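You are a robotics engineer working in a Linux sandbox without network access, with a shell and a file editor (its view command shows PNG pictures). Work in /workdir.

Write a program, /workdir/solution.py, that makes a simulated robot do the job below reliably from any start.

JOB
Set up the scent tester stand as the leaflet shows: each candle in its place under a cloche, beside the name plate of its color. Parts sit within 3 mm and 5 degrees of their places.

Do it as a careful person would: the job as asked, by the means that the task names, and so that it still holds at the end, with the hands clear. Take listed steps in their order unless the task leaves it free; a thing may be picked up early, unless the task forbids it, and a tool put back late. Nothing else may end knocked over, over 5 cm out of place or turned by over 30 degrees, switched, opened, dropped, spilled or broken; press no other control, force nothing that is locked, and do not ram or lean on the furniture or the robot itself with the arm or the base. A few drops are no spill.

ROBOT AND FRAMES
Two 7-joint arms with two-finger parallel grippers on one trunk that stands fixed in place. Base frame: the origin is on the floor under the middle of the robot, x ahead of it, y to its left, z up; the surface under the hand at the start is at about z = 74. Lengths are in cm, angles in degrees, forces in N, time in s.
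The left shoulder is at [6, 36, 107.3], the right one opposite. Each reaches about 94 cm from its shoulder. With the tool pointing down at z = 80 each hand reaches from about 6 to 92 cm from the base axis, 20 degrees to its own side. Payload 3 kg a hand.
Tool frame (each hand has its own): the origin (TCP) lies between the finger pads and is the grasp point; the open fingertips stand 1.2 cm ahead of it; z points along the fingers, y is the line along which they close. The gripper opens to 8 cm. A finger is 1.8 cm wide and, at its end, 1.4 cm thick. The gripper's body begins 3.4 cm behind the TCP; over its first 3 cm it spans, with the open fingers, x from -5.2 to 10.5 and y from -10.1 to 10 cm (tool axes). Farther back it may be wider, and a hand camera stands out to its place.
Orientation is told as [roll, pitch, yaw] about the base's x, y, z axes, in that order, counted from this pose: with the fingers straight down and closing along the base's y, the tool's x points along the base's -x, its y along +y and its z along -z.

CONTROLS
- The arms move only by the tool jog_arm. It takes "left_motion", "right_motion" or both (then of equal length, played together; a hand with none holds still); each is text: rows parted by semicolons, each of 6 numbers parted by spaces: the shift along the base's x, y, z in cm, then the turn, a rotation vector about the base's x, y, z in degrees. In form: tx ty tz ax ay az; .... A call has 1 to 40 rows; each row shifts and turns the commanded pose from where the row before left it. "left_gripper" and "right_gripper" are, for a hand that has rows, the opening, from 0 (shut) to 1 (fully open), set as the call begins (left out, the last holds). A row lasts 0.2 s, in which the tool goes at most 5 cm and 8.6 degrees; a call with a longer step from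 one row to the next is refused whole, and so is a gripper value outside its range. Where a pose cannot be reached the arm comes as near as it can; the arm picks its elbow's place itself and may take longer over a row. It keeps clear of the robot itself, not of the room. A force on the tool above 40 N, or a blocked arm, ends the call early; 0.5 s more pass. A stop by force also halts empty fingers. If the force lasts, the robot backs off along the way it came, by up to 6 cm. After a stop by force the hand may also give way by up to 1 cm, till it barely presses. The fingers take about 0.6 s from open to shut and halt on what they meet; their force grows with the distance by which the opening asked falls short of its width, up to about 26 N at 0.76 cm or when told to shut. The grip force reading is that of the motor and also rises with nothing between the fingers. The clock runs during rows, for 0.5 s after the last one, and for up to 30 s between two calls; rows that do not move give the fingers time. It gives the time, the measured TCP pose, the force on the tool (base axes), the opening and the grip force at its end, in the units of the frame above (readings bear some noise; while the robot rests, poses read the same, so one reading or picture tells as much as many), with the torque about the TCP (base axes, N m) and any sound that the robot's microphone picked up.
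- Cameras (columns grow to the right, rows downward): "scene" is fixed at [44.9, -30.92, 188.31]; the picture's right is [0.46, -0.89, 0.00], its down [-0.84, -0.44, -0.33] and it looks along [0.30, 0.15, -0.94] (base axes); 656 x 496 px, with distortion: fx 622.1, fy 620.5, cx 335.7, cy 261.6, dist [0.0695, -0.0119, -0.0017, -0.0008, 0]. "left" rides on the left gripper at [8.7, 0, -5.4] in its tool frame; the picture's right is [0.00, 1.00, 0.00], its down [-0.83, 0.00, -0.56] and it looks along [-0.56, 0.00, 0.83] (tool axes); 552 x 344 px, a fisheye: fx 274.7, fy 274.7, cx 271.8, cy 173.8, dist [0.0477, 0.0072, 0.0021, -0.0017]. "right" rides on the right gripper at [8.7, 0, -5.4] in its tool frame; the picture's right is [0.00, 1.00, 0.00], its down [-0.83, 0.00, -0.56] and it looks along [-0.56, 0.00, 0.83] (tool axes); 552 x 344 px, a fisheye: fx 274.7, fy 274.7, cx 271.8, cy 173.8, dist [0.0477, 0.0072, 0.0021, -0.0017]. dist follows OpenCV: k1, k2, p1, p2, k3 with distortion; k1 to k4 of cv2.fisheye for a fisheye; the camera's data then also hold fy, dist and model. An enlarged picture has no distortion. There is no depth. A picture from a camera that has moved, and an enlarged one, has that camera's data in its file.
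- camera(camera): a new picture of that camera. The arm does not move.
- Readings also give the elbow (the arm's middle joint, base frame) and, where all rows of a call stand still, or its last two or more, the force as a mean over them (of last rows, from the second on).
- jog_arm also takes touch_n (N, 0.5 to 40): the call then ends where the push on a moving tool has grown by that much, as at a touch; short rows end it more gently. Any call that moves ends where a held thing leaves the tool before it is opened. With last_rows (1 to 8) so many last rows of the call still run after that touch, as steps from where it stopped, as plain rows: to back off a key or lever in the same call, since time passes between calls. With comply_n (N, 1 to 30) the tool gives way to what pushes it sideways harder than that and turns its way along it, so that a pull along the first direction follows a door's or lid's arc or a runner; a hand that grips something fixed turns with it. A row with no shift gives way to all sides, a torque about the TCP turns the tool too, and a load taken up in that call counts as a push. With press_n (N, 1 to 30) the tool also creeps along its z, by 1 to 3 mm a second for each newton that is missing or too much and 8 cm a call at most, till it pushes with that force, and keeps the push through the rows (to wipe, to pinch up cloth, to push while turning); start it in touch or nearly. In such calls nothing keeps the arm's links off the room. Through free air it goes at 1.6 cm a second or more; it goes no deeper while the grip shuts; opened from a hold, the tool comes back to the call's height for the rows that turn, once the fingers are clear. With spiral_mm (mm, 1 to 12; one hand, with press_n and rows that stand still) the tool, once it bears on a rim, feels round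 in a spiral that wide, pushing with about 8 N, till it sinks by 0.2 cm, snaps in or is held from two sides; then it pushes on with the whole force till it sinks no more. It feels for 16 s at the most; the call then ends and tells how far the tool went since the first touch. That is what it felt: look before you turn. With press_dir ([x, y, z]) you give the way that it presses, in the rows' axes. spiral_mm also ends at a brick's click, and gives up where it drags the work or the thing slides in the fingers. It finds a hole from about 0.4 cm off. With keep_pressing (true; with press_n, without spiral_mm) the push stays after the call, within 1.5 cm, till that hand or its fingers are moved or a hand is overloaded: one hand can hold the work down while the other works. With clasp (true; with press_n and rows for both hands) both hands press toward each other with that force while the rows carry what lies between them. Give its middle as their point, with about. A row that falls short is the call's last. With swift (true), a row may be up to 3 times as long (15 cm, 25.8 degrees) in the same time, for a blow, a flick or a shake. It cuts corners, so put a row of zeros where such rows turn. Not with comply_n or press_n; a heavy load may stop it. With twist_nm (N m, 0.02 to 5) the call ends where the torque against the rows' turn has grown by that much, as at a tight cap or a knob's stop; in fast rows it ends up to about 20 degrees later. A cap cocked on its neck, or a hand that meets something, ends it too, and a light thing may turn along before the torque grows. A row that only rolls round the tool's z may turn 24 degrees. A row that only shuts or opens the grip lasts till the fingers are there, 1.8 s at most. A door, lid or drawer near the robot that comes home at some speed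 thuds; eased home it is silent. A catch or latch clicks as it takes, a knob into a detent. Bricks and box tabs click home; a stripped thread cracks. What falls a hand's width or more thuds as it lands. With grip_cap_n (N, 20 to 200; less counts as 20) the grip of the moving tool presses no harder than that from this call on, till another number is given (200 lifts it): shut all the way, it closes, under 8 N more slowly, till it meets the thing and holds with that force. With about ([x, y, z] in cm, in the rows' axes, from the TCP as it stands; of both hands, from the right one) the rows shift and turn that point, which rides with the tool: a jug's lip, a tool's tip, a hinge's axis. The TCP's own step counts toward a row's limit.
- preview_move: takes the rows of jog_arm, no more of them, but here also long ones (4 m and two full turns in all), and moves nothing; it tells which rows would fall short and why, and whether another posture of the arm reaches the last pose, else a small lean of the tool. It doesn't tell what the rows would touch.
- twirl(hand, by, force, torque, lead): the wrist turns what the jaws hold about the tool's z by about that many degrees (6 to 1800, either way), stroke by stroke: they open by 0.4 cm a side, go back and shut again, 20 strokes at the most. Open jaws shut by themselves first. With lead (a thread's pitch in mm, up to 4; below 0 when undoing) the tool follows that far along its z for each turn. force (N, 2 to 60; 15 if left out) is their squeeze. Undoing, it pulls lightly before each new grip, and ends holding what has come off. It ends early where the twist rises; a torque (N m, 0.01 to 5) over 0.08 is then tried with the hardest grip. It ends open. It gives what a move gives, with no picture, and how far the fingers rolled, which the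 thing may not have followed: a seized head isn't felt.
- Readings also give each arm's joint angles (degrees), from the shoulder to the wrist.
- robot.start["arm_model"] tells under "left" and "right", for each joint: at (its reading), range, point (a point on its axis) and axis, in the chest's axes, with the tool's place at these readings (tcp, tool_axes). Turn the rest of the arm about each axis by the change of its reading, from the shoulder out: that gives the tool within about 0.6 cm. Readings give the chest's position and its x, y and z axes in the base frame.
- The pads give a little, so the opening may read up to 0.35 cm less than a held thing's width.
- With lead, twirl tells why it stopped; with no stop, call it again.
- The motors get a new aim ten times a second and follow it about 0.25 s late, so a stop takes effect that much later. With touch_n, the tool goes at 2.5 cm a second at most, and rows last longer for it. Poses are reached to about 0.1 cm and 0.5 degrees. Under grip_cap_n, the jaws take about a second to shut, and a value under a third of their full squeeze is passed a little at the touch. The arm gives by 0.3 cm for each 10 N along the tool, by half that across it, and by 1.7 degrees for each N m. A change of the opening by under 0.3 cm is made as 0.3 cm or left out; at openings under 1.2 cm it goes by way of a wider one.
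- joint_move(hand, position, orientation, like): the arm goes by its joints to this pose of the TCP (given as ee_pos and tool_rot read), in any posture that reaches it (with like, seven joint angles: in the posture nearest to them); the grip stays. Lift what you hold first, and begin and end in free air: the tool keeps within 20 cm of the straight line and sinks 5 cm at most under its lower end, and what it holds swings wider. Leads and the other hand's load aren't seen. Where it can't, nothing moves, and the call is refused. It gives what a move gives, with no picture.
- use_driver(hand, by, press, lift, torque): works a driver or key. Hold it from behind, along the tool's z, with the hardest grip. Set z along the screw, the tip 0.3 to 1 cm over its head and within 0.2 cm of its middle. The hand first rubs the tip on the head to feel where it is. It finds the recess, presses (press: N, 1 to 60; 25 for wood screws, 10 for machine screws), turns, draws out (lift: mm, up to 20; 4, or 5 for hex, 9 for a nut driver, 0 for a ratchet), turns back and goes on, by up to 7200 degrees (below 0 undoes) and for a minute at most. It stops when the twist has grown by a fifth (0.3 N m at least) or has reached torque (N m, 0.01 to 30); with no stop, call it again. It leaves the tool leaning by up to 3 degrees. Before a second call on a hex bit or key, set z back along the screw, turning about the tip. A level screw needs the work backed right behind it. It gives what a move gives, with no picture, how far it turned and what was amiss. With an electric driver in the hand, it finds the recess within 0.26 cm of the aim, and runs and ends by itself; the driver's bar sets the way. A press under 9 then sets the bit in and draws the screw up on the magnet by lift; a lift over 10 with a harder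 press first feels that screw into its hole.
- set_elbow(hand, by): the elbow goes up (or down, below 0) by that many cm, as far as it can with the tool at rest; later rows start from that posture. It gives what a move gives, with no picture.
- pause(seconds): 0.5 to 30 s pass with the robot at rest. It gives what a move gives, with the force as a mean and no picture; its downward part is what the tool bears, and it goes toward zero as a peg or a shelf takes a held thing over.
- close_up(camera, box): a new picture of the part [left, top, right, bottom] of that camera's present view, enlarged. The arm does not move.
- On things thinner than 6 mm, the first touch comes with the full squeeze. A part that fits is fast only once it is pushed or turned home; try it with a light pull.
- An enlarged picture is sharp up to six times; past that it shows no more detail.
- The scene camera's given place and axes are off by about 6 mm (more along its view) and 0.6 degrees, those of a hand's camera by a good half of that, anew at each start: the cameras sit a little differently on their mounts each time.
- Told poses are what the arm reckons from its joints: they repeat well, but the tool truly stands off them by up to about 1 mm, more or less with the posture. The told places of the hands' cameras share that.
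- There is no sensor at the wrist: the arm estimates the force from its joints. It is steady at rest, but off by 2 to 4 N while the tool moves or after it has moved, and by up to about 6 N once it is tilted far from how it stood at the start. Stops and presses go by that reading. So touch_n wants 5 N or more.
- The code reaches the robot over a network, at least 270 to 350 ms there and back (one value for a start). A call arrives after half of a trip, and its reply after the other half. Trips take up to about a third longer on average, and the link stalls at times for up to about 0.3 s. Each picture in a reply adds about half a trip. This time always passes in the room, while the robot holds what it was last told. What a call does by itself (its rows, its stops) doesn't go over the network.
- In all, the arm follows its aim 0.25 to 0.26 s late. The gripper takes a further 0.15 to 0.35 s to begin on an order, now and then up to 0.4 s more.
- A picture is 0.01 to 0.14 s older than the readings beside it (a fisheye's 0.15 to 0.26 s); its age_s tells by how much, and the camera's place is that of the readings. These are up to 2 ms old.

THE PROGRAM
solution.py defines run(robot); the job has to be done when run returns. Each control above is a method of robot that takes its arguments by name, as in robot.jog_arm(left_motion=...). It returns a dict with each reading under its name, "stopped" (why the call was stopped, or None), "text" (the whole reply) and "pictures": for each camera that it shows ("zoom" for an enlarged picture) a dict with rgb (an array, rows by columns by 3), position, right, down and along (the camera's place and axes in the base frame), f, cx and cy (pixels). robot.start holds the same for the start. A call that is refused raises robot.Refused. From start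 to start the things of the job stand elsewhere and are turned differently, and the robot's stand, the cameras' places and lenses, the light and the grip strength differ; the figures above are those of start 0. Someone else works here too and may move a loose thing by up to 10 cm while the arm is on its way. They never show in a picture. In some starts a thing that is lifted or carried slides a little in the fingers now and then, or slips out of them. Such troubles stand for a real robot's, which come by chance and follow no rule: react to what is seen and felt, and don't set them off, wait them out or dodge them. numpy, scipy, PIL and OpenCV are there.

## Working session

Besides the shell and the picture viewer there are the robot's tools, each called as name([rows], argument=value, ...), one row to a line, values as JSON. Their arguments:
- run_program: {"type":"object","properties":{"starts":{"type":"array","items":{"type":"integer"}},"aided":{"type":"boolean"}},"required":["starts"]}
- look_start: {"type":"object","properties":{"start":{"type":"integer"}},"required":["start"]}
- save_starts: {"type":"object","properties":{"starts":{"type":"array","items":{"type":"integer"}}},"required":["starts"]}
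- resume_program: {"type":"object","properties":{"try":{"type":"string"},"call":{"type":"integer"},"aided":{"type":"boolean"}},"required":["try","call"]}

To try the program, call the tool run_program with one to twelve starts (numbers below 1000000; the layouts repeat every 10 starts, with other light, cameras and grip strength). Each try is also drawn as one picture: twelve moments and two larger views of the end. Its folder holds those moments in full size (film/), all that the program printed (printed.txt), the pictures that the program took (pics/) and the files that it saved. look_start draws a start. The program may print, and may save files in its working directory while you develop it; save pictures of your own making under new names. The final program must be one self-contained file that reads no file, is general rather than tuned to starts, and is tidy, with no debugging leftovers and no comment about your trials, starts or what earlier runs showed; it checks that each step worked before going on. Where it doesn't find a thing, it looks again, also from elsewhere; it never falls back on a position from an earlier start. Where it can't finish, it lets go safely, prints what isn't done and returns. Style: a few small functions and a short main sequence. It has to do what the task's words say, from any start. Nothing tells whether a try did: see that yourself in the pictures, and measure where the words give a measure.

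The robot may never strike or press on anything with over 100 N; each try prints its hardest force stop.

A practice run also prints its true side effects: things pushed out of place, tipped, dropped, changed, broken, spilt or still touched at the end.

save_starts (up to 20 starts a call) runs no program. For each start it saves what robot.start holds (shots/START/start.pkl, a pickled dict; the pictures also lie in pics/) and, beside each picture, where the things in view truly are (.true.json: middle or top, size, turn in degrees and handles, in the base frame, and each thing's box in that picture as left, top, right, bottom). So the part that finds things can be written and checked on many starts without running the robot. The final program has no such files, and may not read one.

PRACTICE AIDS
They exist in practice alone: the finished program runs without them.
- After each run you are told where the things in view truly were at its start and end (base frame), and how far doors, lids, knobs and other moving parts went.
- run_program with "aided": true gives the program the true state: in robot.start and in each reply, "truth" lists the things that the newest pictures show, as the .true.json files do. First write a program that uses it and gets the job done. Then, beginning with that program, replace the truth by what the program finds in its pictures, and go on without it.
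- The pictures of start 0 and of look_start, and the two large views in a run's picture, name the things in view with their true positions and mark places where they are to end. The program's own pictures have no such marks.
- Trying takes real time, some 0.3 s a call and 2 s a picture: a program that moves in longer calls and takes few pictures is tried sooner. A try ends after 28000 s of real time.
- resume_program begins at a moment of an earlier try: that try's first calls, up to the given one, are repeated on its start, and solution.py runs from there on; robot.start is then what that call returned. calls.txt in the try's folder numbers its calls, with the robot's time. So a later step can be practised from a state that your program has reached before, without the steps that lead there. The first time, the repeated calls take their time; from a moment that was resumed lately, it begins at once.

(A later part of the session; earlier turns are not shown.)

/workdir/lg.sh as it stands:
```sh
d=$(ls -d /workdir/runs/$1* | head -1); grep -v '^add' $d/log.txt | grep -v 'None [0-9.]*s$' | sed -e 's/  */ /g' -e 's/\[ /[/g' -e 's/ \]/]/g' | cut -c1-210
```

```bash
cd /workdir && sh lg.sh 031 | grep -v 'jog' | awk '/step 16/{f=1} f' | cut -c1-190; ls runs | tail -5; ls runs/031*
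```

```text
=== step 16 install cloche call 405 t=1049 cpu=34
plan cloche ->[63.78 -22.46 79.73] right cost 2.65 (0.0, 1.54, 0.0, 0.0, 5.05, 0.0, 0.0) tool0 [71.63 -33.35 80.1 -0.03 0.02 60.51] tool1 [63.74 -22.44 85.98 -0.19 -0.26 14.57] 1.3s
 #408 f59 refit cloche at [71.74 -33.13 73.87 0.04 -0.06 -88.98] moved [0.1 0.22 0.51] sh 0.61 dT=[9.73 0.27 -0.08] dyaw=0.0 tilt=0
 err True [0.1 0.22 0.01 -0.03 -0.02 0.51]
 #413 f60 measure cloche at [71.58 -33.3 80.37 0.27 -1.46 60.72] moved [-0.12 -0.17 0.45 1.33 -0.21 0.02] sh 0.69 gap 1.44 dT=[9.56 0.02 6.42] dyaw=0.0 tilt=0
 #417 f61 measure cloche at [63.89 -22.45 84.48 -0.34 2.19 14.9] moved [0.11 -0.03 -0.27 -1.12 2.24 -0.01] sh 0.75 0.56 0.73 gap 1.44
 err False [0.06 -0.03 1.76 -0.9 2.35 0.34]
 #420 f62 measure cloche at [63.73 -22.37 82.75 0.01 -0.33 14.26] moved [-0.05 0.02 0.03 0.47 -0.01 -0.03] sh 0.74 0.64 0.80 gap 1.44 dT=[1.71 11.02 8.8] dyaw=0.0 tilt=0
 err True [-0.09 0.01 0.02 0.08 -0. -0.25]
 #424 f63 measure cloche at [63.76 -22.33 79.78 -0.36 -0.16 14.17] moved [-0.14 -0.05 0.03 -0.33 0.2 -0.08] sh 0.71 0.70 0.77 gap 1.44 dT=[1.75 11.09 5.83] dyaw=0.0 tilt=0
 err True [-0.04 0.05 0.06 -0.35 0.05 -0.32]
 #428 f64 measure cloche at [63.83 -22.36 79.7 -1.09 0.27 -90.53] moved [0.03 0.02 -0.02 0.24 1.38 -0.02] sh 0.66 0.58 0.63 gap 2.34 dT=[1.89 11.03 5.75] dyaw=0.0 tilt=0
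 err True [0.03 0.09 -0.04 0.26 1.38 0.02]
=== step 17 install cloche call 428 t=1111 cpu=38
plan cloche ->[63.95 -5.85 79.74] right cost 2.27 (0.0, 1.54, 0.0, 0.0, 5.05, 0.0, 0.0) tool0 [62.01 -33.49 80.13 -0. -0.02 29.2] tool1 [63.92 -5.85 85.99 -0.14 -0.27 29.45] 1.3s
 #431 f65 refit cloche at [62.03 -33.41 73.91 -0. -0.04 -90.27] moved [0.01 0.09 0.53] sh 0.58 dT=[0.03 -0.01 -0.04] dyaw=0.0 tilt=0
 err True [0.01 0.09 0.03 -0.05 0.02 0.53]
 #436 f66 measure cloche at [61.99 -33.43 80.07 -0.46 0.68 29.91] moved [0.01 0.01 0.17 -0.58 0.1 0.01] sh 0.66 gap 1.44 dT=[0.01 0.01 0.02] dyaw=0.0 tilt=0
 #440 f67 measure cloche at [63.91 -5.95 84.82 0.1 -0.12 29.36] moved [-0.06 -0.07 0.09 0.21 0.36 -0.05] sh 0.73 0.55 0.70 gap 1.44 dT=[0.01 -0.06 0.07] dyaw=0.0 tilt=1
 err False [0.07 -0.19 2.07 0.23 0.27 -0.09]
 #443 f68 measure cloche at [63.86 -5.7 82.67 0.35 -2.77 29.52] moved [0.02 0.01 -0.06 1.52 -2.19 0.07] sh 0.72 0.54 0.71 gap 1.44 dT=[-0.07 -0.09 0.02] dyaw=0.0 tilt=1
 err True [-0.03 0.08 -0.08 1.84 -1.95 0.1]
 #447 f69 measure cloche at [64.02 -5.68 79.53 -0.6 -0.81 29.53] moved [0.09 0.05 -0.22 0.05 -0.59 0.08] sh 0.76 0.61 0.69 gap 1.44 dT=[-0.04 -0.07 -0.22] dyaw=0.0 tilt=1
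 err True [0.09 0.05 -0.21 0.11 -0.65 0.01]
 #451 f70 measure cloche at [63.98 -5.67 79.72 -0.25 0.45 -90.56] moved [0.06 0.06 -0.02 0.68 0.6 -0.07] sh 0.68 0.52 0.53 gap 2.34 dT=[-0.01 -0.09 0.07] dyaw=0.0 tilt=0
 err True [0.17 0.11 0.01 0.65 0.64 0.13]
=== step 18 install cloche call 451 t=1174 cpu=43
plan cloche ->[70.38 -22.55 84.51] right cost 2.22 (0.0, 1.54, 0.0, 0.0, 5.05, 0.0, 0.0) tool0 [80.93 -37.68 80.11 -0.03 0.05 -0.91] tool1 [70.36 -22.54 90.76 -0.15 -0.16 14.6] 0.6s
 #454 f71 refit cloche at [80.75 -37.5 73.86 -0.06 -0.02 -90.59] moved [-0.17 0.18 0.32] sh 0.62 dT=[-0.05 -0. -0.09] dyaw=0.0 tilt=0
 err True [-0.17 0.18 -0. 0.01 0. 0.32]
 #459 f72 measure cloche at [80.83 -37.52 80.16 0.13 0.35 -0.49] moved [0.07 0.01 0.28 0.23 0.24 0.01] sh 0.74 gap 1.44 dT=[0.05 -0.03 0.11] dyaw=0.0 tilt=0
 #463 f73 measure cloche at [70.36 -22.55 89.42 -0.33 0.22 14.41] moved [-0.05 -0.04 -0.06 -0.27 0.42 -0.2] sh 0.66 0.56 0.79 gap 1.44 dT=[-0.03 -0.03 0.07] dyaw=0.0 tilt=1
 err False [-0.07 0.02 1.9 -0.4 0.36 -0.28]
 #466 f74 measure cloche at [70.48 -22.51 87.58 0.93 -0.58 14.19] moved [0.03 0.06 -0.02 1.2 -0.01 -0.21] sh 0.66 0.57 0.76 gap 1.44 dT=[0.06 -0.07 0.03] dyaw=0.0 tilt=1
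 err True [0.03 0.01 0.07 0.93 -0.07 -0.52]
 #470 f75 measure cloche at [70.5 -22.56 84.47 -0.28 0.28 15.04] moved [-0.09 0. -0.04 -0.48 0.57 -0.04] sh 0.68 0.63 0.76 gap 1.44 dT=[0.01 -0.04 -0.08] dyaw=0.0 tilt=0
 err True [0.05 -0.01 -0.04 -0.46 0.47 0.35]
 #474 f76 measure cloche at [70.49 -22.55 84.56 0.32 0.29 -90.35] moved [0.04 0.01 0.05 0.17 -0.05 -0.03] sh 0.61 0.58 0.68 gap 2.34 dT=[-0.03 -0.06 0.11] dyaw=0.0 tilt=0
 err True [0.1 0.03 0.04 0.28 -0. 0.07]
=== step 19 install cloche call 474 t=1236 cpu=48
plan cloche ->[70.51 -5.98 84.53] right cost 2.30 (0.0, 1.54, 0.0, 0.0, 5.05, 0.0, 0.0) tool0 [58.33 -42.14 80.11 0.01 -0.03 -0.3] tool1 [70.48 -5.98 90.78 0.01 -0.32 -0.41] 0.7s
 #477 f77 refit cloche at [58.47 -42.08 73.86 0.02 -0.05 -90.17] moved [0.13 0.06 0.13] sh 0.51 dT=[0.07 -0.08 -0.09] dyaw=0.0 tilt=0
 err True [0.13 0.06 0. -0.06 0.01 0.13]
 #482 f78 measure cloche at [58.44 -42.02 80.09 0.19 0.53 -0.12] moved [-0.03 -0.02 0.18 -0.01 0.33 -0.02] sh 0.69 gap 1.44 dT=[0.07 -0.03 0.04] dyaw=0.0 tilt=1
 #487 f79 measure cloche at [70.5 -6.05 89.55 0.56 0.18 -0.71] moved [0.02 -0.04 -0.02 0.37 0.44 -0.08] sh 0.74 0.46 0.75 gap 1.44 dT=[0.11 -0.08 0.1] dyaw=0.0 tilt=1
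 err False [-0.12 -0.11 2.05 0.67 0.54 -0.29]
 #490 f80 measure cloche at [70.58 -5.92 87.41 0.34 0.03 -0.28] moved [0.01 0.03 -0.03 0.48 0.65 -0.06] sh 0.70 0.41 0.77 gap 1.44 dT=[0.08 -0.04 0.06] dyaw=0.0 tilt=2
 err True [-0.05 0.04 -0.07 0.42 0.42 0.14]
 #494 f81 measure cloche at [70.68 -5.97 84.6 -0.73 -0.66 -0.28] moved [-0.03 -0.06 -0.01 -0.77 -0.28 0.] sh 0.74 0.48 0.73 gap 1.44 dT=[0.15 -0.03 0.05] dyaw=0.0 tilt=2
 err True [0.05 0.01 0.13 -0.6 -0.24 0.15]
 #498 f82 measure cloche at [70.71 -6.09 84.47 0.42 -1.26 -90.41] moved [0.08 -0.11 -0.01 -1.13 0. 0.03] sh 0.57 0.52 0.65 gap 2.34 dT=[0.09 -0.12 0.02] dyaw=0.0 tilt=0
 err True [0.11 -0.13 0.01 -1.09 0.05 0.08]
=== step 20 install cup call 498 t=1299 cpu=55
plan cup ->[58.07 -14.14 74.95] right cost 1.60 (0.0, 3.6, 0.0, 0.0, 1.2, 0.0, 0.0) tool0 [88.13 -40.33 76.45 -0.01 -10. 0.55] tool1 [58.07 -14.14 77.49 0.01 -9.95 -0.58] 0.1s
 #501 f83 refit cup at [87.92 -40.06 73.95 0.03 -0.02 -89.46] moved [-0.21 0.27 -0.01] sh 0.75
 err True [-0.21 0.27 0.03 -0.01 -0.02 -0.01]
 #506 f84 measure cup at [87.86 -40.11 80.13 -0.18 4.63 0.64] moved [-0.04 -0.01 0.22 -0.33 4.62 0.03] sh 0.65 gap 3.57
 #511 f85 measure cup at [58.12 -14.18 78.04 0.28 -4.85 -0.5] moved [0.04 -0.04 0. -0.16 -4.78 -0.09] sh 0.75 0.61 0.61 gap 3.57
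 err False [0.07 -0.12 1.97 0.23 -4.9 0.02]
 #514 f86 measure cup at [58.02 -14.04 76.05 -0.37 -0.02 -0.38] moved [0.01 -0.01 -0.01 -0.07 -0.27 0.02] sh 0.68 0.61 0.58 gap 3.57
 err True [-0.06 0.02 -0.03 -0.38 -0.07 -0.01]
 #518 f87 measure cup at [57.98 -14.11 74.72 -0.95 2.55 -0.36] moved [-0.09 -0.04 0.01 -0.86 2.28 -0.] sh 0.64 0.57 0.55 gap 3.57
 err False [-0.11 0.02 -0.28 -0.94 2.51 0.05]
 #521 f88 measure cup at [57.98 -14.11 75.87 -0.05 2.56 -0.28] moved [-0.01 0.05 -0.01 0.9 0.01 0.04] sh 0.64 0.61 0.56 gap 3.57
 err True [-0.13 -0.05 -0.2 -0.04 2.52 0.21]
 #523 STOP stopped in row 8 (right hand): the force on the tool changed by as much as was asked; the [58.07, -13.99, 77.72] [1.0, 0.2, 0.8]
 #525 f89 measure cup at [58.2 -14.03 75.38 -0.39 -2.25 -0.33] moved [0.13 -0.03 -0. -0.16 -2.31 -0.01] sh 0.69 0.62 0.60 gap 3.57
 err False [0.09 0.06 0.39 -0.42 -2.29 0.1]
 #528 f90 measure cup at [58.24 -14.03 76.6 -0.26 -2.5 -0.32] moved [-0.01 0.01 0.01 0.13 -0.26 0.02] sh 0.74 0.64 0.61 gap 3.57
 err False [0.15 0.01 0.52 -0.29 -2.55 0.11]
 #531 f91 measure cup at [58.07 -14.05 76.08 0.46 -0.51 -0.3] moved [0.02 0.01 -0. 0.23 -0.31 0.04] sh 0.73 0.60 0.62 gap 3.57
 err True [-0. 0. -0.01 0.45 -0.56 0.17]
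 #535 f92 measure cup at [58.08 -14.03 74.67 0.01 0.67 -0.26] moved [-0.02 -0.01 -0.03 -0.05 0.58 -0.] sh 0.66 0.61 0.54 gap 3.57
 err True [-0. 0.06 -0.33 0. 0.62 0.2]
 #539 f93 measure cup at [58.05 -14.07 74.7 1.32 -0.47 -90.46] moved [-0.03 0.01 -0.29 -0.49 -1.36 0.] sh 0.73 0.58 0.62 gap 4.35
 err False [0. 0.03 -0.26 -0.49 -1.36 0.06]
Trying again: the cup does not sit right.
Not finished: the cup is not to be seen.
checkpoints [35, 46, 61, 84, 121, 145, 169, 194, 243, 266, 289, 312, 336, 359, 382, 405, 428, 451, 474, 498] cpu=73
028_start131
028_start132
029_start100
030_start100
031_start100
calls.txt
dev.pkl
film
film.png
log.txt
pics
printed.txt
solution.py
```

```bash
cd /workdir && for d in runs/013_* runs/028_* runs/029* runs/031*; do echo $d $(stat -c '%y' $d/solution.py | cut -c9-19) $(stat -c '%y' $d/calls.txt | cut -c9-19) $(stat -c '%y' $d/log.txt | cut -c9-19) $(ls $d/pics | wc -l); done; head -5 runs/029*/calls.txt | cut -c1-200; nproc; cat mock.py mk.sh; cat fv.py
```

```text
runs/013_start100 30 01:54:55 01 00:00:00 38
runs/013_start101 30 01:54:39 01 00:00:00 38
runs/013_start102 30 01:54:55 01 00:00:00 38
runs/013_start103 30 01:55:12 01 00:00:00 38
runs/013_start104 30 01:54:39 01 00:00:00 38
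runs/013_start105 30 01:54:55 01 00:00:00 38
runs/013_start106 30 01:54:53 01 00:00:00 38
runs/013_start107 30 01:55:11 01 00:00:00 38
runs/013_start108 30 01:54:39 01 00:00:00 38
runs/013_start109 30 01:54:39 01 00:00:00 38
runs/028_start103 30 03:23:40 01 00:00:00 30 03:23:58 14
runs/028_start131 30 03:23:40 01 00:00:00 30 03:23:55 14
runs/028_start132 30 03:23:40 01 00:00:00 30 03:23:56 14
runs/029_start100 30 03:39:35 01 00:00:00 30 03:50:59 208
runs/031_start100 30 04:05:25 01 00:00:00 30 04:21:09 356
1 3.9 s jog_arm
2 7.3 s jog_arm
3 7.6 s camera
4 10.6 s jog_arm
5 10.8 s camera
2
"""kinematic mock: python mock.py LAYOUT"""
import sys,glob,pickle,time,os
n=int(sys.argv[1]); os.makedirs(f'/tmp/mock{n}',exist_ok=True); os.chdir(f'/tmp/mock{n}')
for f in sorted(glob.glob('/workdir/src/*.py')): exec(compile(open(f).read(),f,'exec'),globals())
start=pickle.load(open(f'/workdir/shots/{n}/start.pkl','rb'))
ck=pickle.load(open(f'/workdir/runs/013_start10{n}/dev.pkl','rb'))['ck'][0]
class Fake:
    Refused=ValueError
    def __init__(s):
        s.start=start; s.r={k:v for k,v in start.items()}; s.T={h:pose(start[h+'_ee_pos'],rot('xyz',start[h+'_tool_rot'])@DOWN) for h in HANDS}; s.b=None
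    def jog_arm(s,**a):
        h='left' if 'left_motion' in a else 'right'; b=s.b; worst=(9,None); wa=9
        if h+'_gripper' in a: s.r[h+'_finger_gap']=max(a[h+'_gripper']*8,getattr(s,'width',0) if a[h+'_gripper']==0 else 0)
        others=[p for p in b.around() if p is not getattr(s,'held',None)]; S=Solids(others); own=[p for p in others for _ in p.shape.solids]
        ob=b.balls(OTHER[h])[::3]
        for row in a[h+'_motion'].split(';'):
            d=np.array(row.split(),float); assert norm(d[:3])<=5 and norm(d[3:])<=8.6,d
            s.T[h]=moved(s.T[h],d); s.r['t']+=.2
            if norm(d)>.3:
                B=arm_balls(h,s.T[h],s.r[h+'_finger_gap']); r=S.room(B); wa=min(wa,apart(B[::3],ob))
                if r.min()<worst[0]: worst=(r.min(),own[r.argmin()].name,s.T[h][:3,3].round(1))
                if not reaches(h,s.T[h],-.1): print('  !unreach',h,bearing(s.T[h]))
        if worst[0]<0: print('  !near',h,worst)
        if wa<1: print('  !arms',h,round(wa,1),s.T[h][:3,3])
        s.r[h+'_ee_pos']=s.T[h][:3,3]; s.r[h+'_tool_rot']=Rotation.from_matrix(s.T[h][:3,:3]@DOWN).as_euler('xyz',degrees=True); s.r['stopped']=None
        return dict(s.r)
F=Fake()
def survey(b):
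    b.parts=[Part(k,T,c) for k,c,T in ck['parts']]; b.stand=[b.parts[0]]; b.table=ck['table']; F.b=b
    for p in b.parts: p.T=flat(*p.T[:2,3],b.table+FOOT.get(p.kind,0),yaw_of(p.T))
    b.kit('header')[0].T[0,3]=90.9
Bench.survey=survey
Bench.look=lambda *a,**k:None
Bench.refit=lambda *a,**k:1
Bench.measure=lambda b,part,hand,supports=(),*a,**k:dict.fromkeys([part,*supports],1)
_pick=pick
def pick(b,part,plan):
    F.held=part; F.width=plan.hold.width; return _pick(b,part,plan)
_near=near
exec(open('/workdir/devlog.py').read()); _STOP=99; _RESUME=None; _D.verbose=False
Bench.refit=lambda *a,**k:1
Bench.measure=lambda b,part,hand,supports=(),*a,**k:dict.fromkeys([part,*supports],1)
near=lambda p,g,*a:True if len(a)>1 and a[0]>.25 else _near(p,g,*a)
run(F)
def why(part,T,hands=HANDS,holds=None,pitches=(0,10,-10,18,-18,25,-25,30,35),without=()):
    b=F.b; others=b.around(part,*without)+[Part(part.kind,T)]; S=Solids(others); own=[p for p in others for _ in p.shape.solids]
    for hand,hold,pitch in product(hands,holds or HOLDS[part.kind],pitches):
        height = hold.tips + 1.2 * np.cos(np.radians(pitch)) + 0.9 * abs(np.sin(np.radians(pitch)))
        grip, gap = aimed((hold.x, hold.y, height), hold.yaw, pitch), max(hold.width + 0.8, 2); res=[]
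        for turn in turns(part):
            P0=T@turn@grip
            if not reaches(hand,P0,.1): continue
            w=[]
            for i,P in enumerate([above(P0,d) for d in (0,1.5,4,8,12)]):
                B=arm_balls(hand,drawn_in(hand,P),gap); D=S.distances(B[:,:3])-B[:,3]; k,j=np.unravel_index(D.argmin(),D.shape)
                w.append((round(float(D.min()),2),own[k].name,i,apply(inv(P),B[j,:3]).round(1).tolist(),round(float(bearing(P0)[5]))))
            res.append(min(w))
        if res: _print(hand,hold.yaw,hold.tips,pitch,max(res))
if len(sys.argv)>2: b=F.b; base=b.stand[0]; exec(sys.argv[2])
export OMP_NUM_THREADS=1 OPENBLAS_NUM_THREADS=1
printf '%s\n' "$@" | xargs -P2 -I{} sh -c 'timeout 280 python /workdir/mock.py {} > /tmp/mock{}.out 2>&1'
for n in "$@"; do echo "--- $n: $(grep -v checkpoints /tmp/mock$n.out | tail -3) $(grep -o 'cpu=.*' /tmp/mock$n.out)"; done
"""fv.py RUN fitindex... : draws fits (after); library: loadfit(run,i)"""
from dv import *
def rundir(r): return sorted(glob.glob(f'/workdir/runs/{r}*'))[0]
_C={}
def dev(r):
    if r not in _C: _C[r]=pickle.load(open(rundir(r)+'/dev.pkl','rb'))
    return _C[r]
def unl(p): return Part(p[0],p[2].copy(),p[1],Shape(p[3]) if p[3] is not None else None)
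def picfile(r,call):
    calls=[int(l.split()[0]) for l in open(rundir(r)+'/calls.txt') if l.split()[0].isdigit() and l.split()[-1] in ('camera','close_up')]
    fs=sorted(glob.glob(rundir(r)+'/pics/*.png'),key=lambda f:int(f.split('/')[-1].split('_')[0]))
    return fs[calls.index(call)-len(calls)]
def loadfit(r,i,after=True):
    f=dev(r)['fits'][i]; V=[]
    for k,(h,lens,T,scr) in enumerate(f['views']):
        fn=picfile(r,lens['call'])
        v=View(h,dict(lens,rgb=cv2.imread(fn)[:,:,::-1].copy()),screens=[unl(p) for p in scr]); v.T=(f['vafter'][k] if after else T).copy(); V.append(v)
    P=[unl(p) for p in f['parts']]
    if after:
        for p,T in zip(P,f['after']): p.T=T.copy()
    fr=[([P[j] if t=='p' else V[j] for t,j in x[0]],*x[1:]) for x in f['freedoms']]
    return fr,P,V,[unl(p) for p in f['others']],f['reach']
def crop(v,P,O,size=520,margin=25,gain=1.4):
    px=v.project(P[0].points()); H,W=v.image.shape[:2]
    lo=np.clip(px.min(0)-margin,0,[W-40,H-40]).astype(int); hi=np.clip(px.max(0)+margin,lo+40,[W,H]).astype(int)
    k=max(1,int(size*1.0/max(hi-lo)+.5)); im=draw(v,P,O,k,gain,[*lo,*hi]); s=size/max(im.shape[:2])
    im=cv2.resize(im,None,fx=s,fy=s,interpolation=cv2.INTER_AREA); out=np.zeros((size,size,3),np.uint8); out[:im.shape[0],:im.shape[1]]=im[:size,:size]; return out
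if __name__=='__main__':
    ims=[]
    for i in sys.argv[2:]:
        fr,P,V,O,_=loadfit(sys.argv[1],int(i))
        ims+=[crop(v,P,O) for v in V]
    vt.sheet(ims,min(len(ims),3 if len(ims)!=4 else 2),'/workdir/tmp/a.png')stat: cannot statx 'runs/013_start100/log.txt': No such file or directory
stat: cannot statx 'runs/013_start101/log.txt': No such file or directory
stat: cannot statx 'runs/013_start102/log.txt': No such file or directory
stat: cannot statx 'runs/013_start103/log.txt': No such file or directory
stat: cannot statx 'runs/013_start104/log.txt': No such file or directory
stat: cannot statx 'runs/013_start105/log.txt': No such file or directory
stat: cannot statx 'runs/013_start106/log.txt': No such file or directory
stat: cannot statx 'runs/013_start107/log.txt': No such file or directory
stat: cannot statx 'runs/013_start108/log.txt': No such file or directory
stat: cannot statx 'runs/013_start109/log.txt': No such file or directory
```

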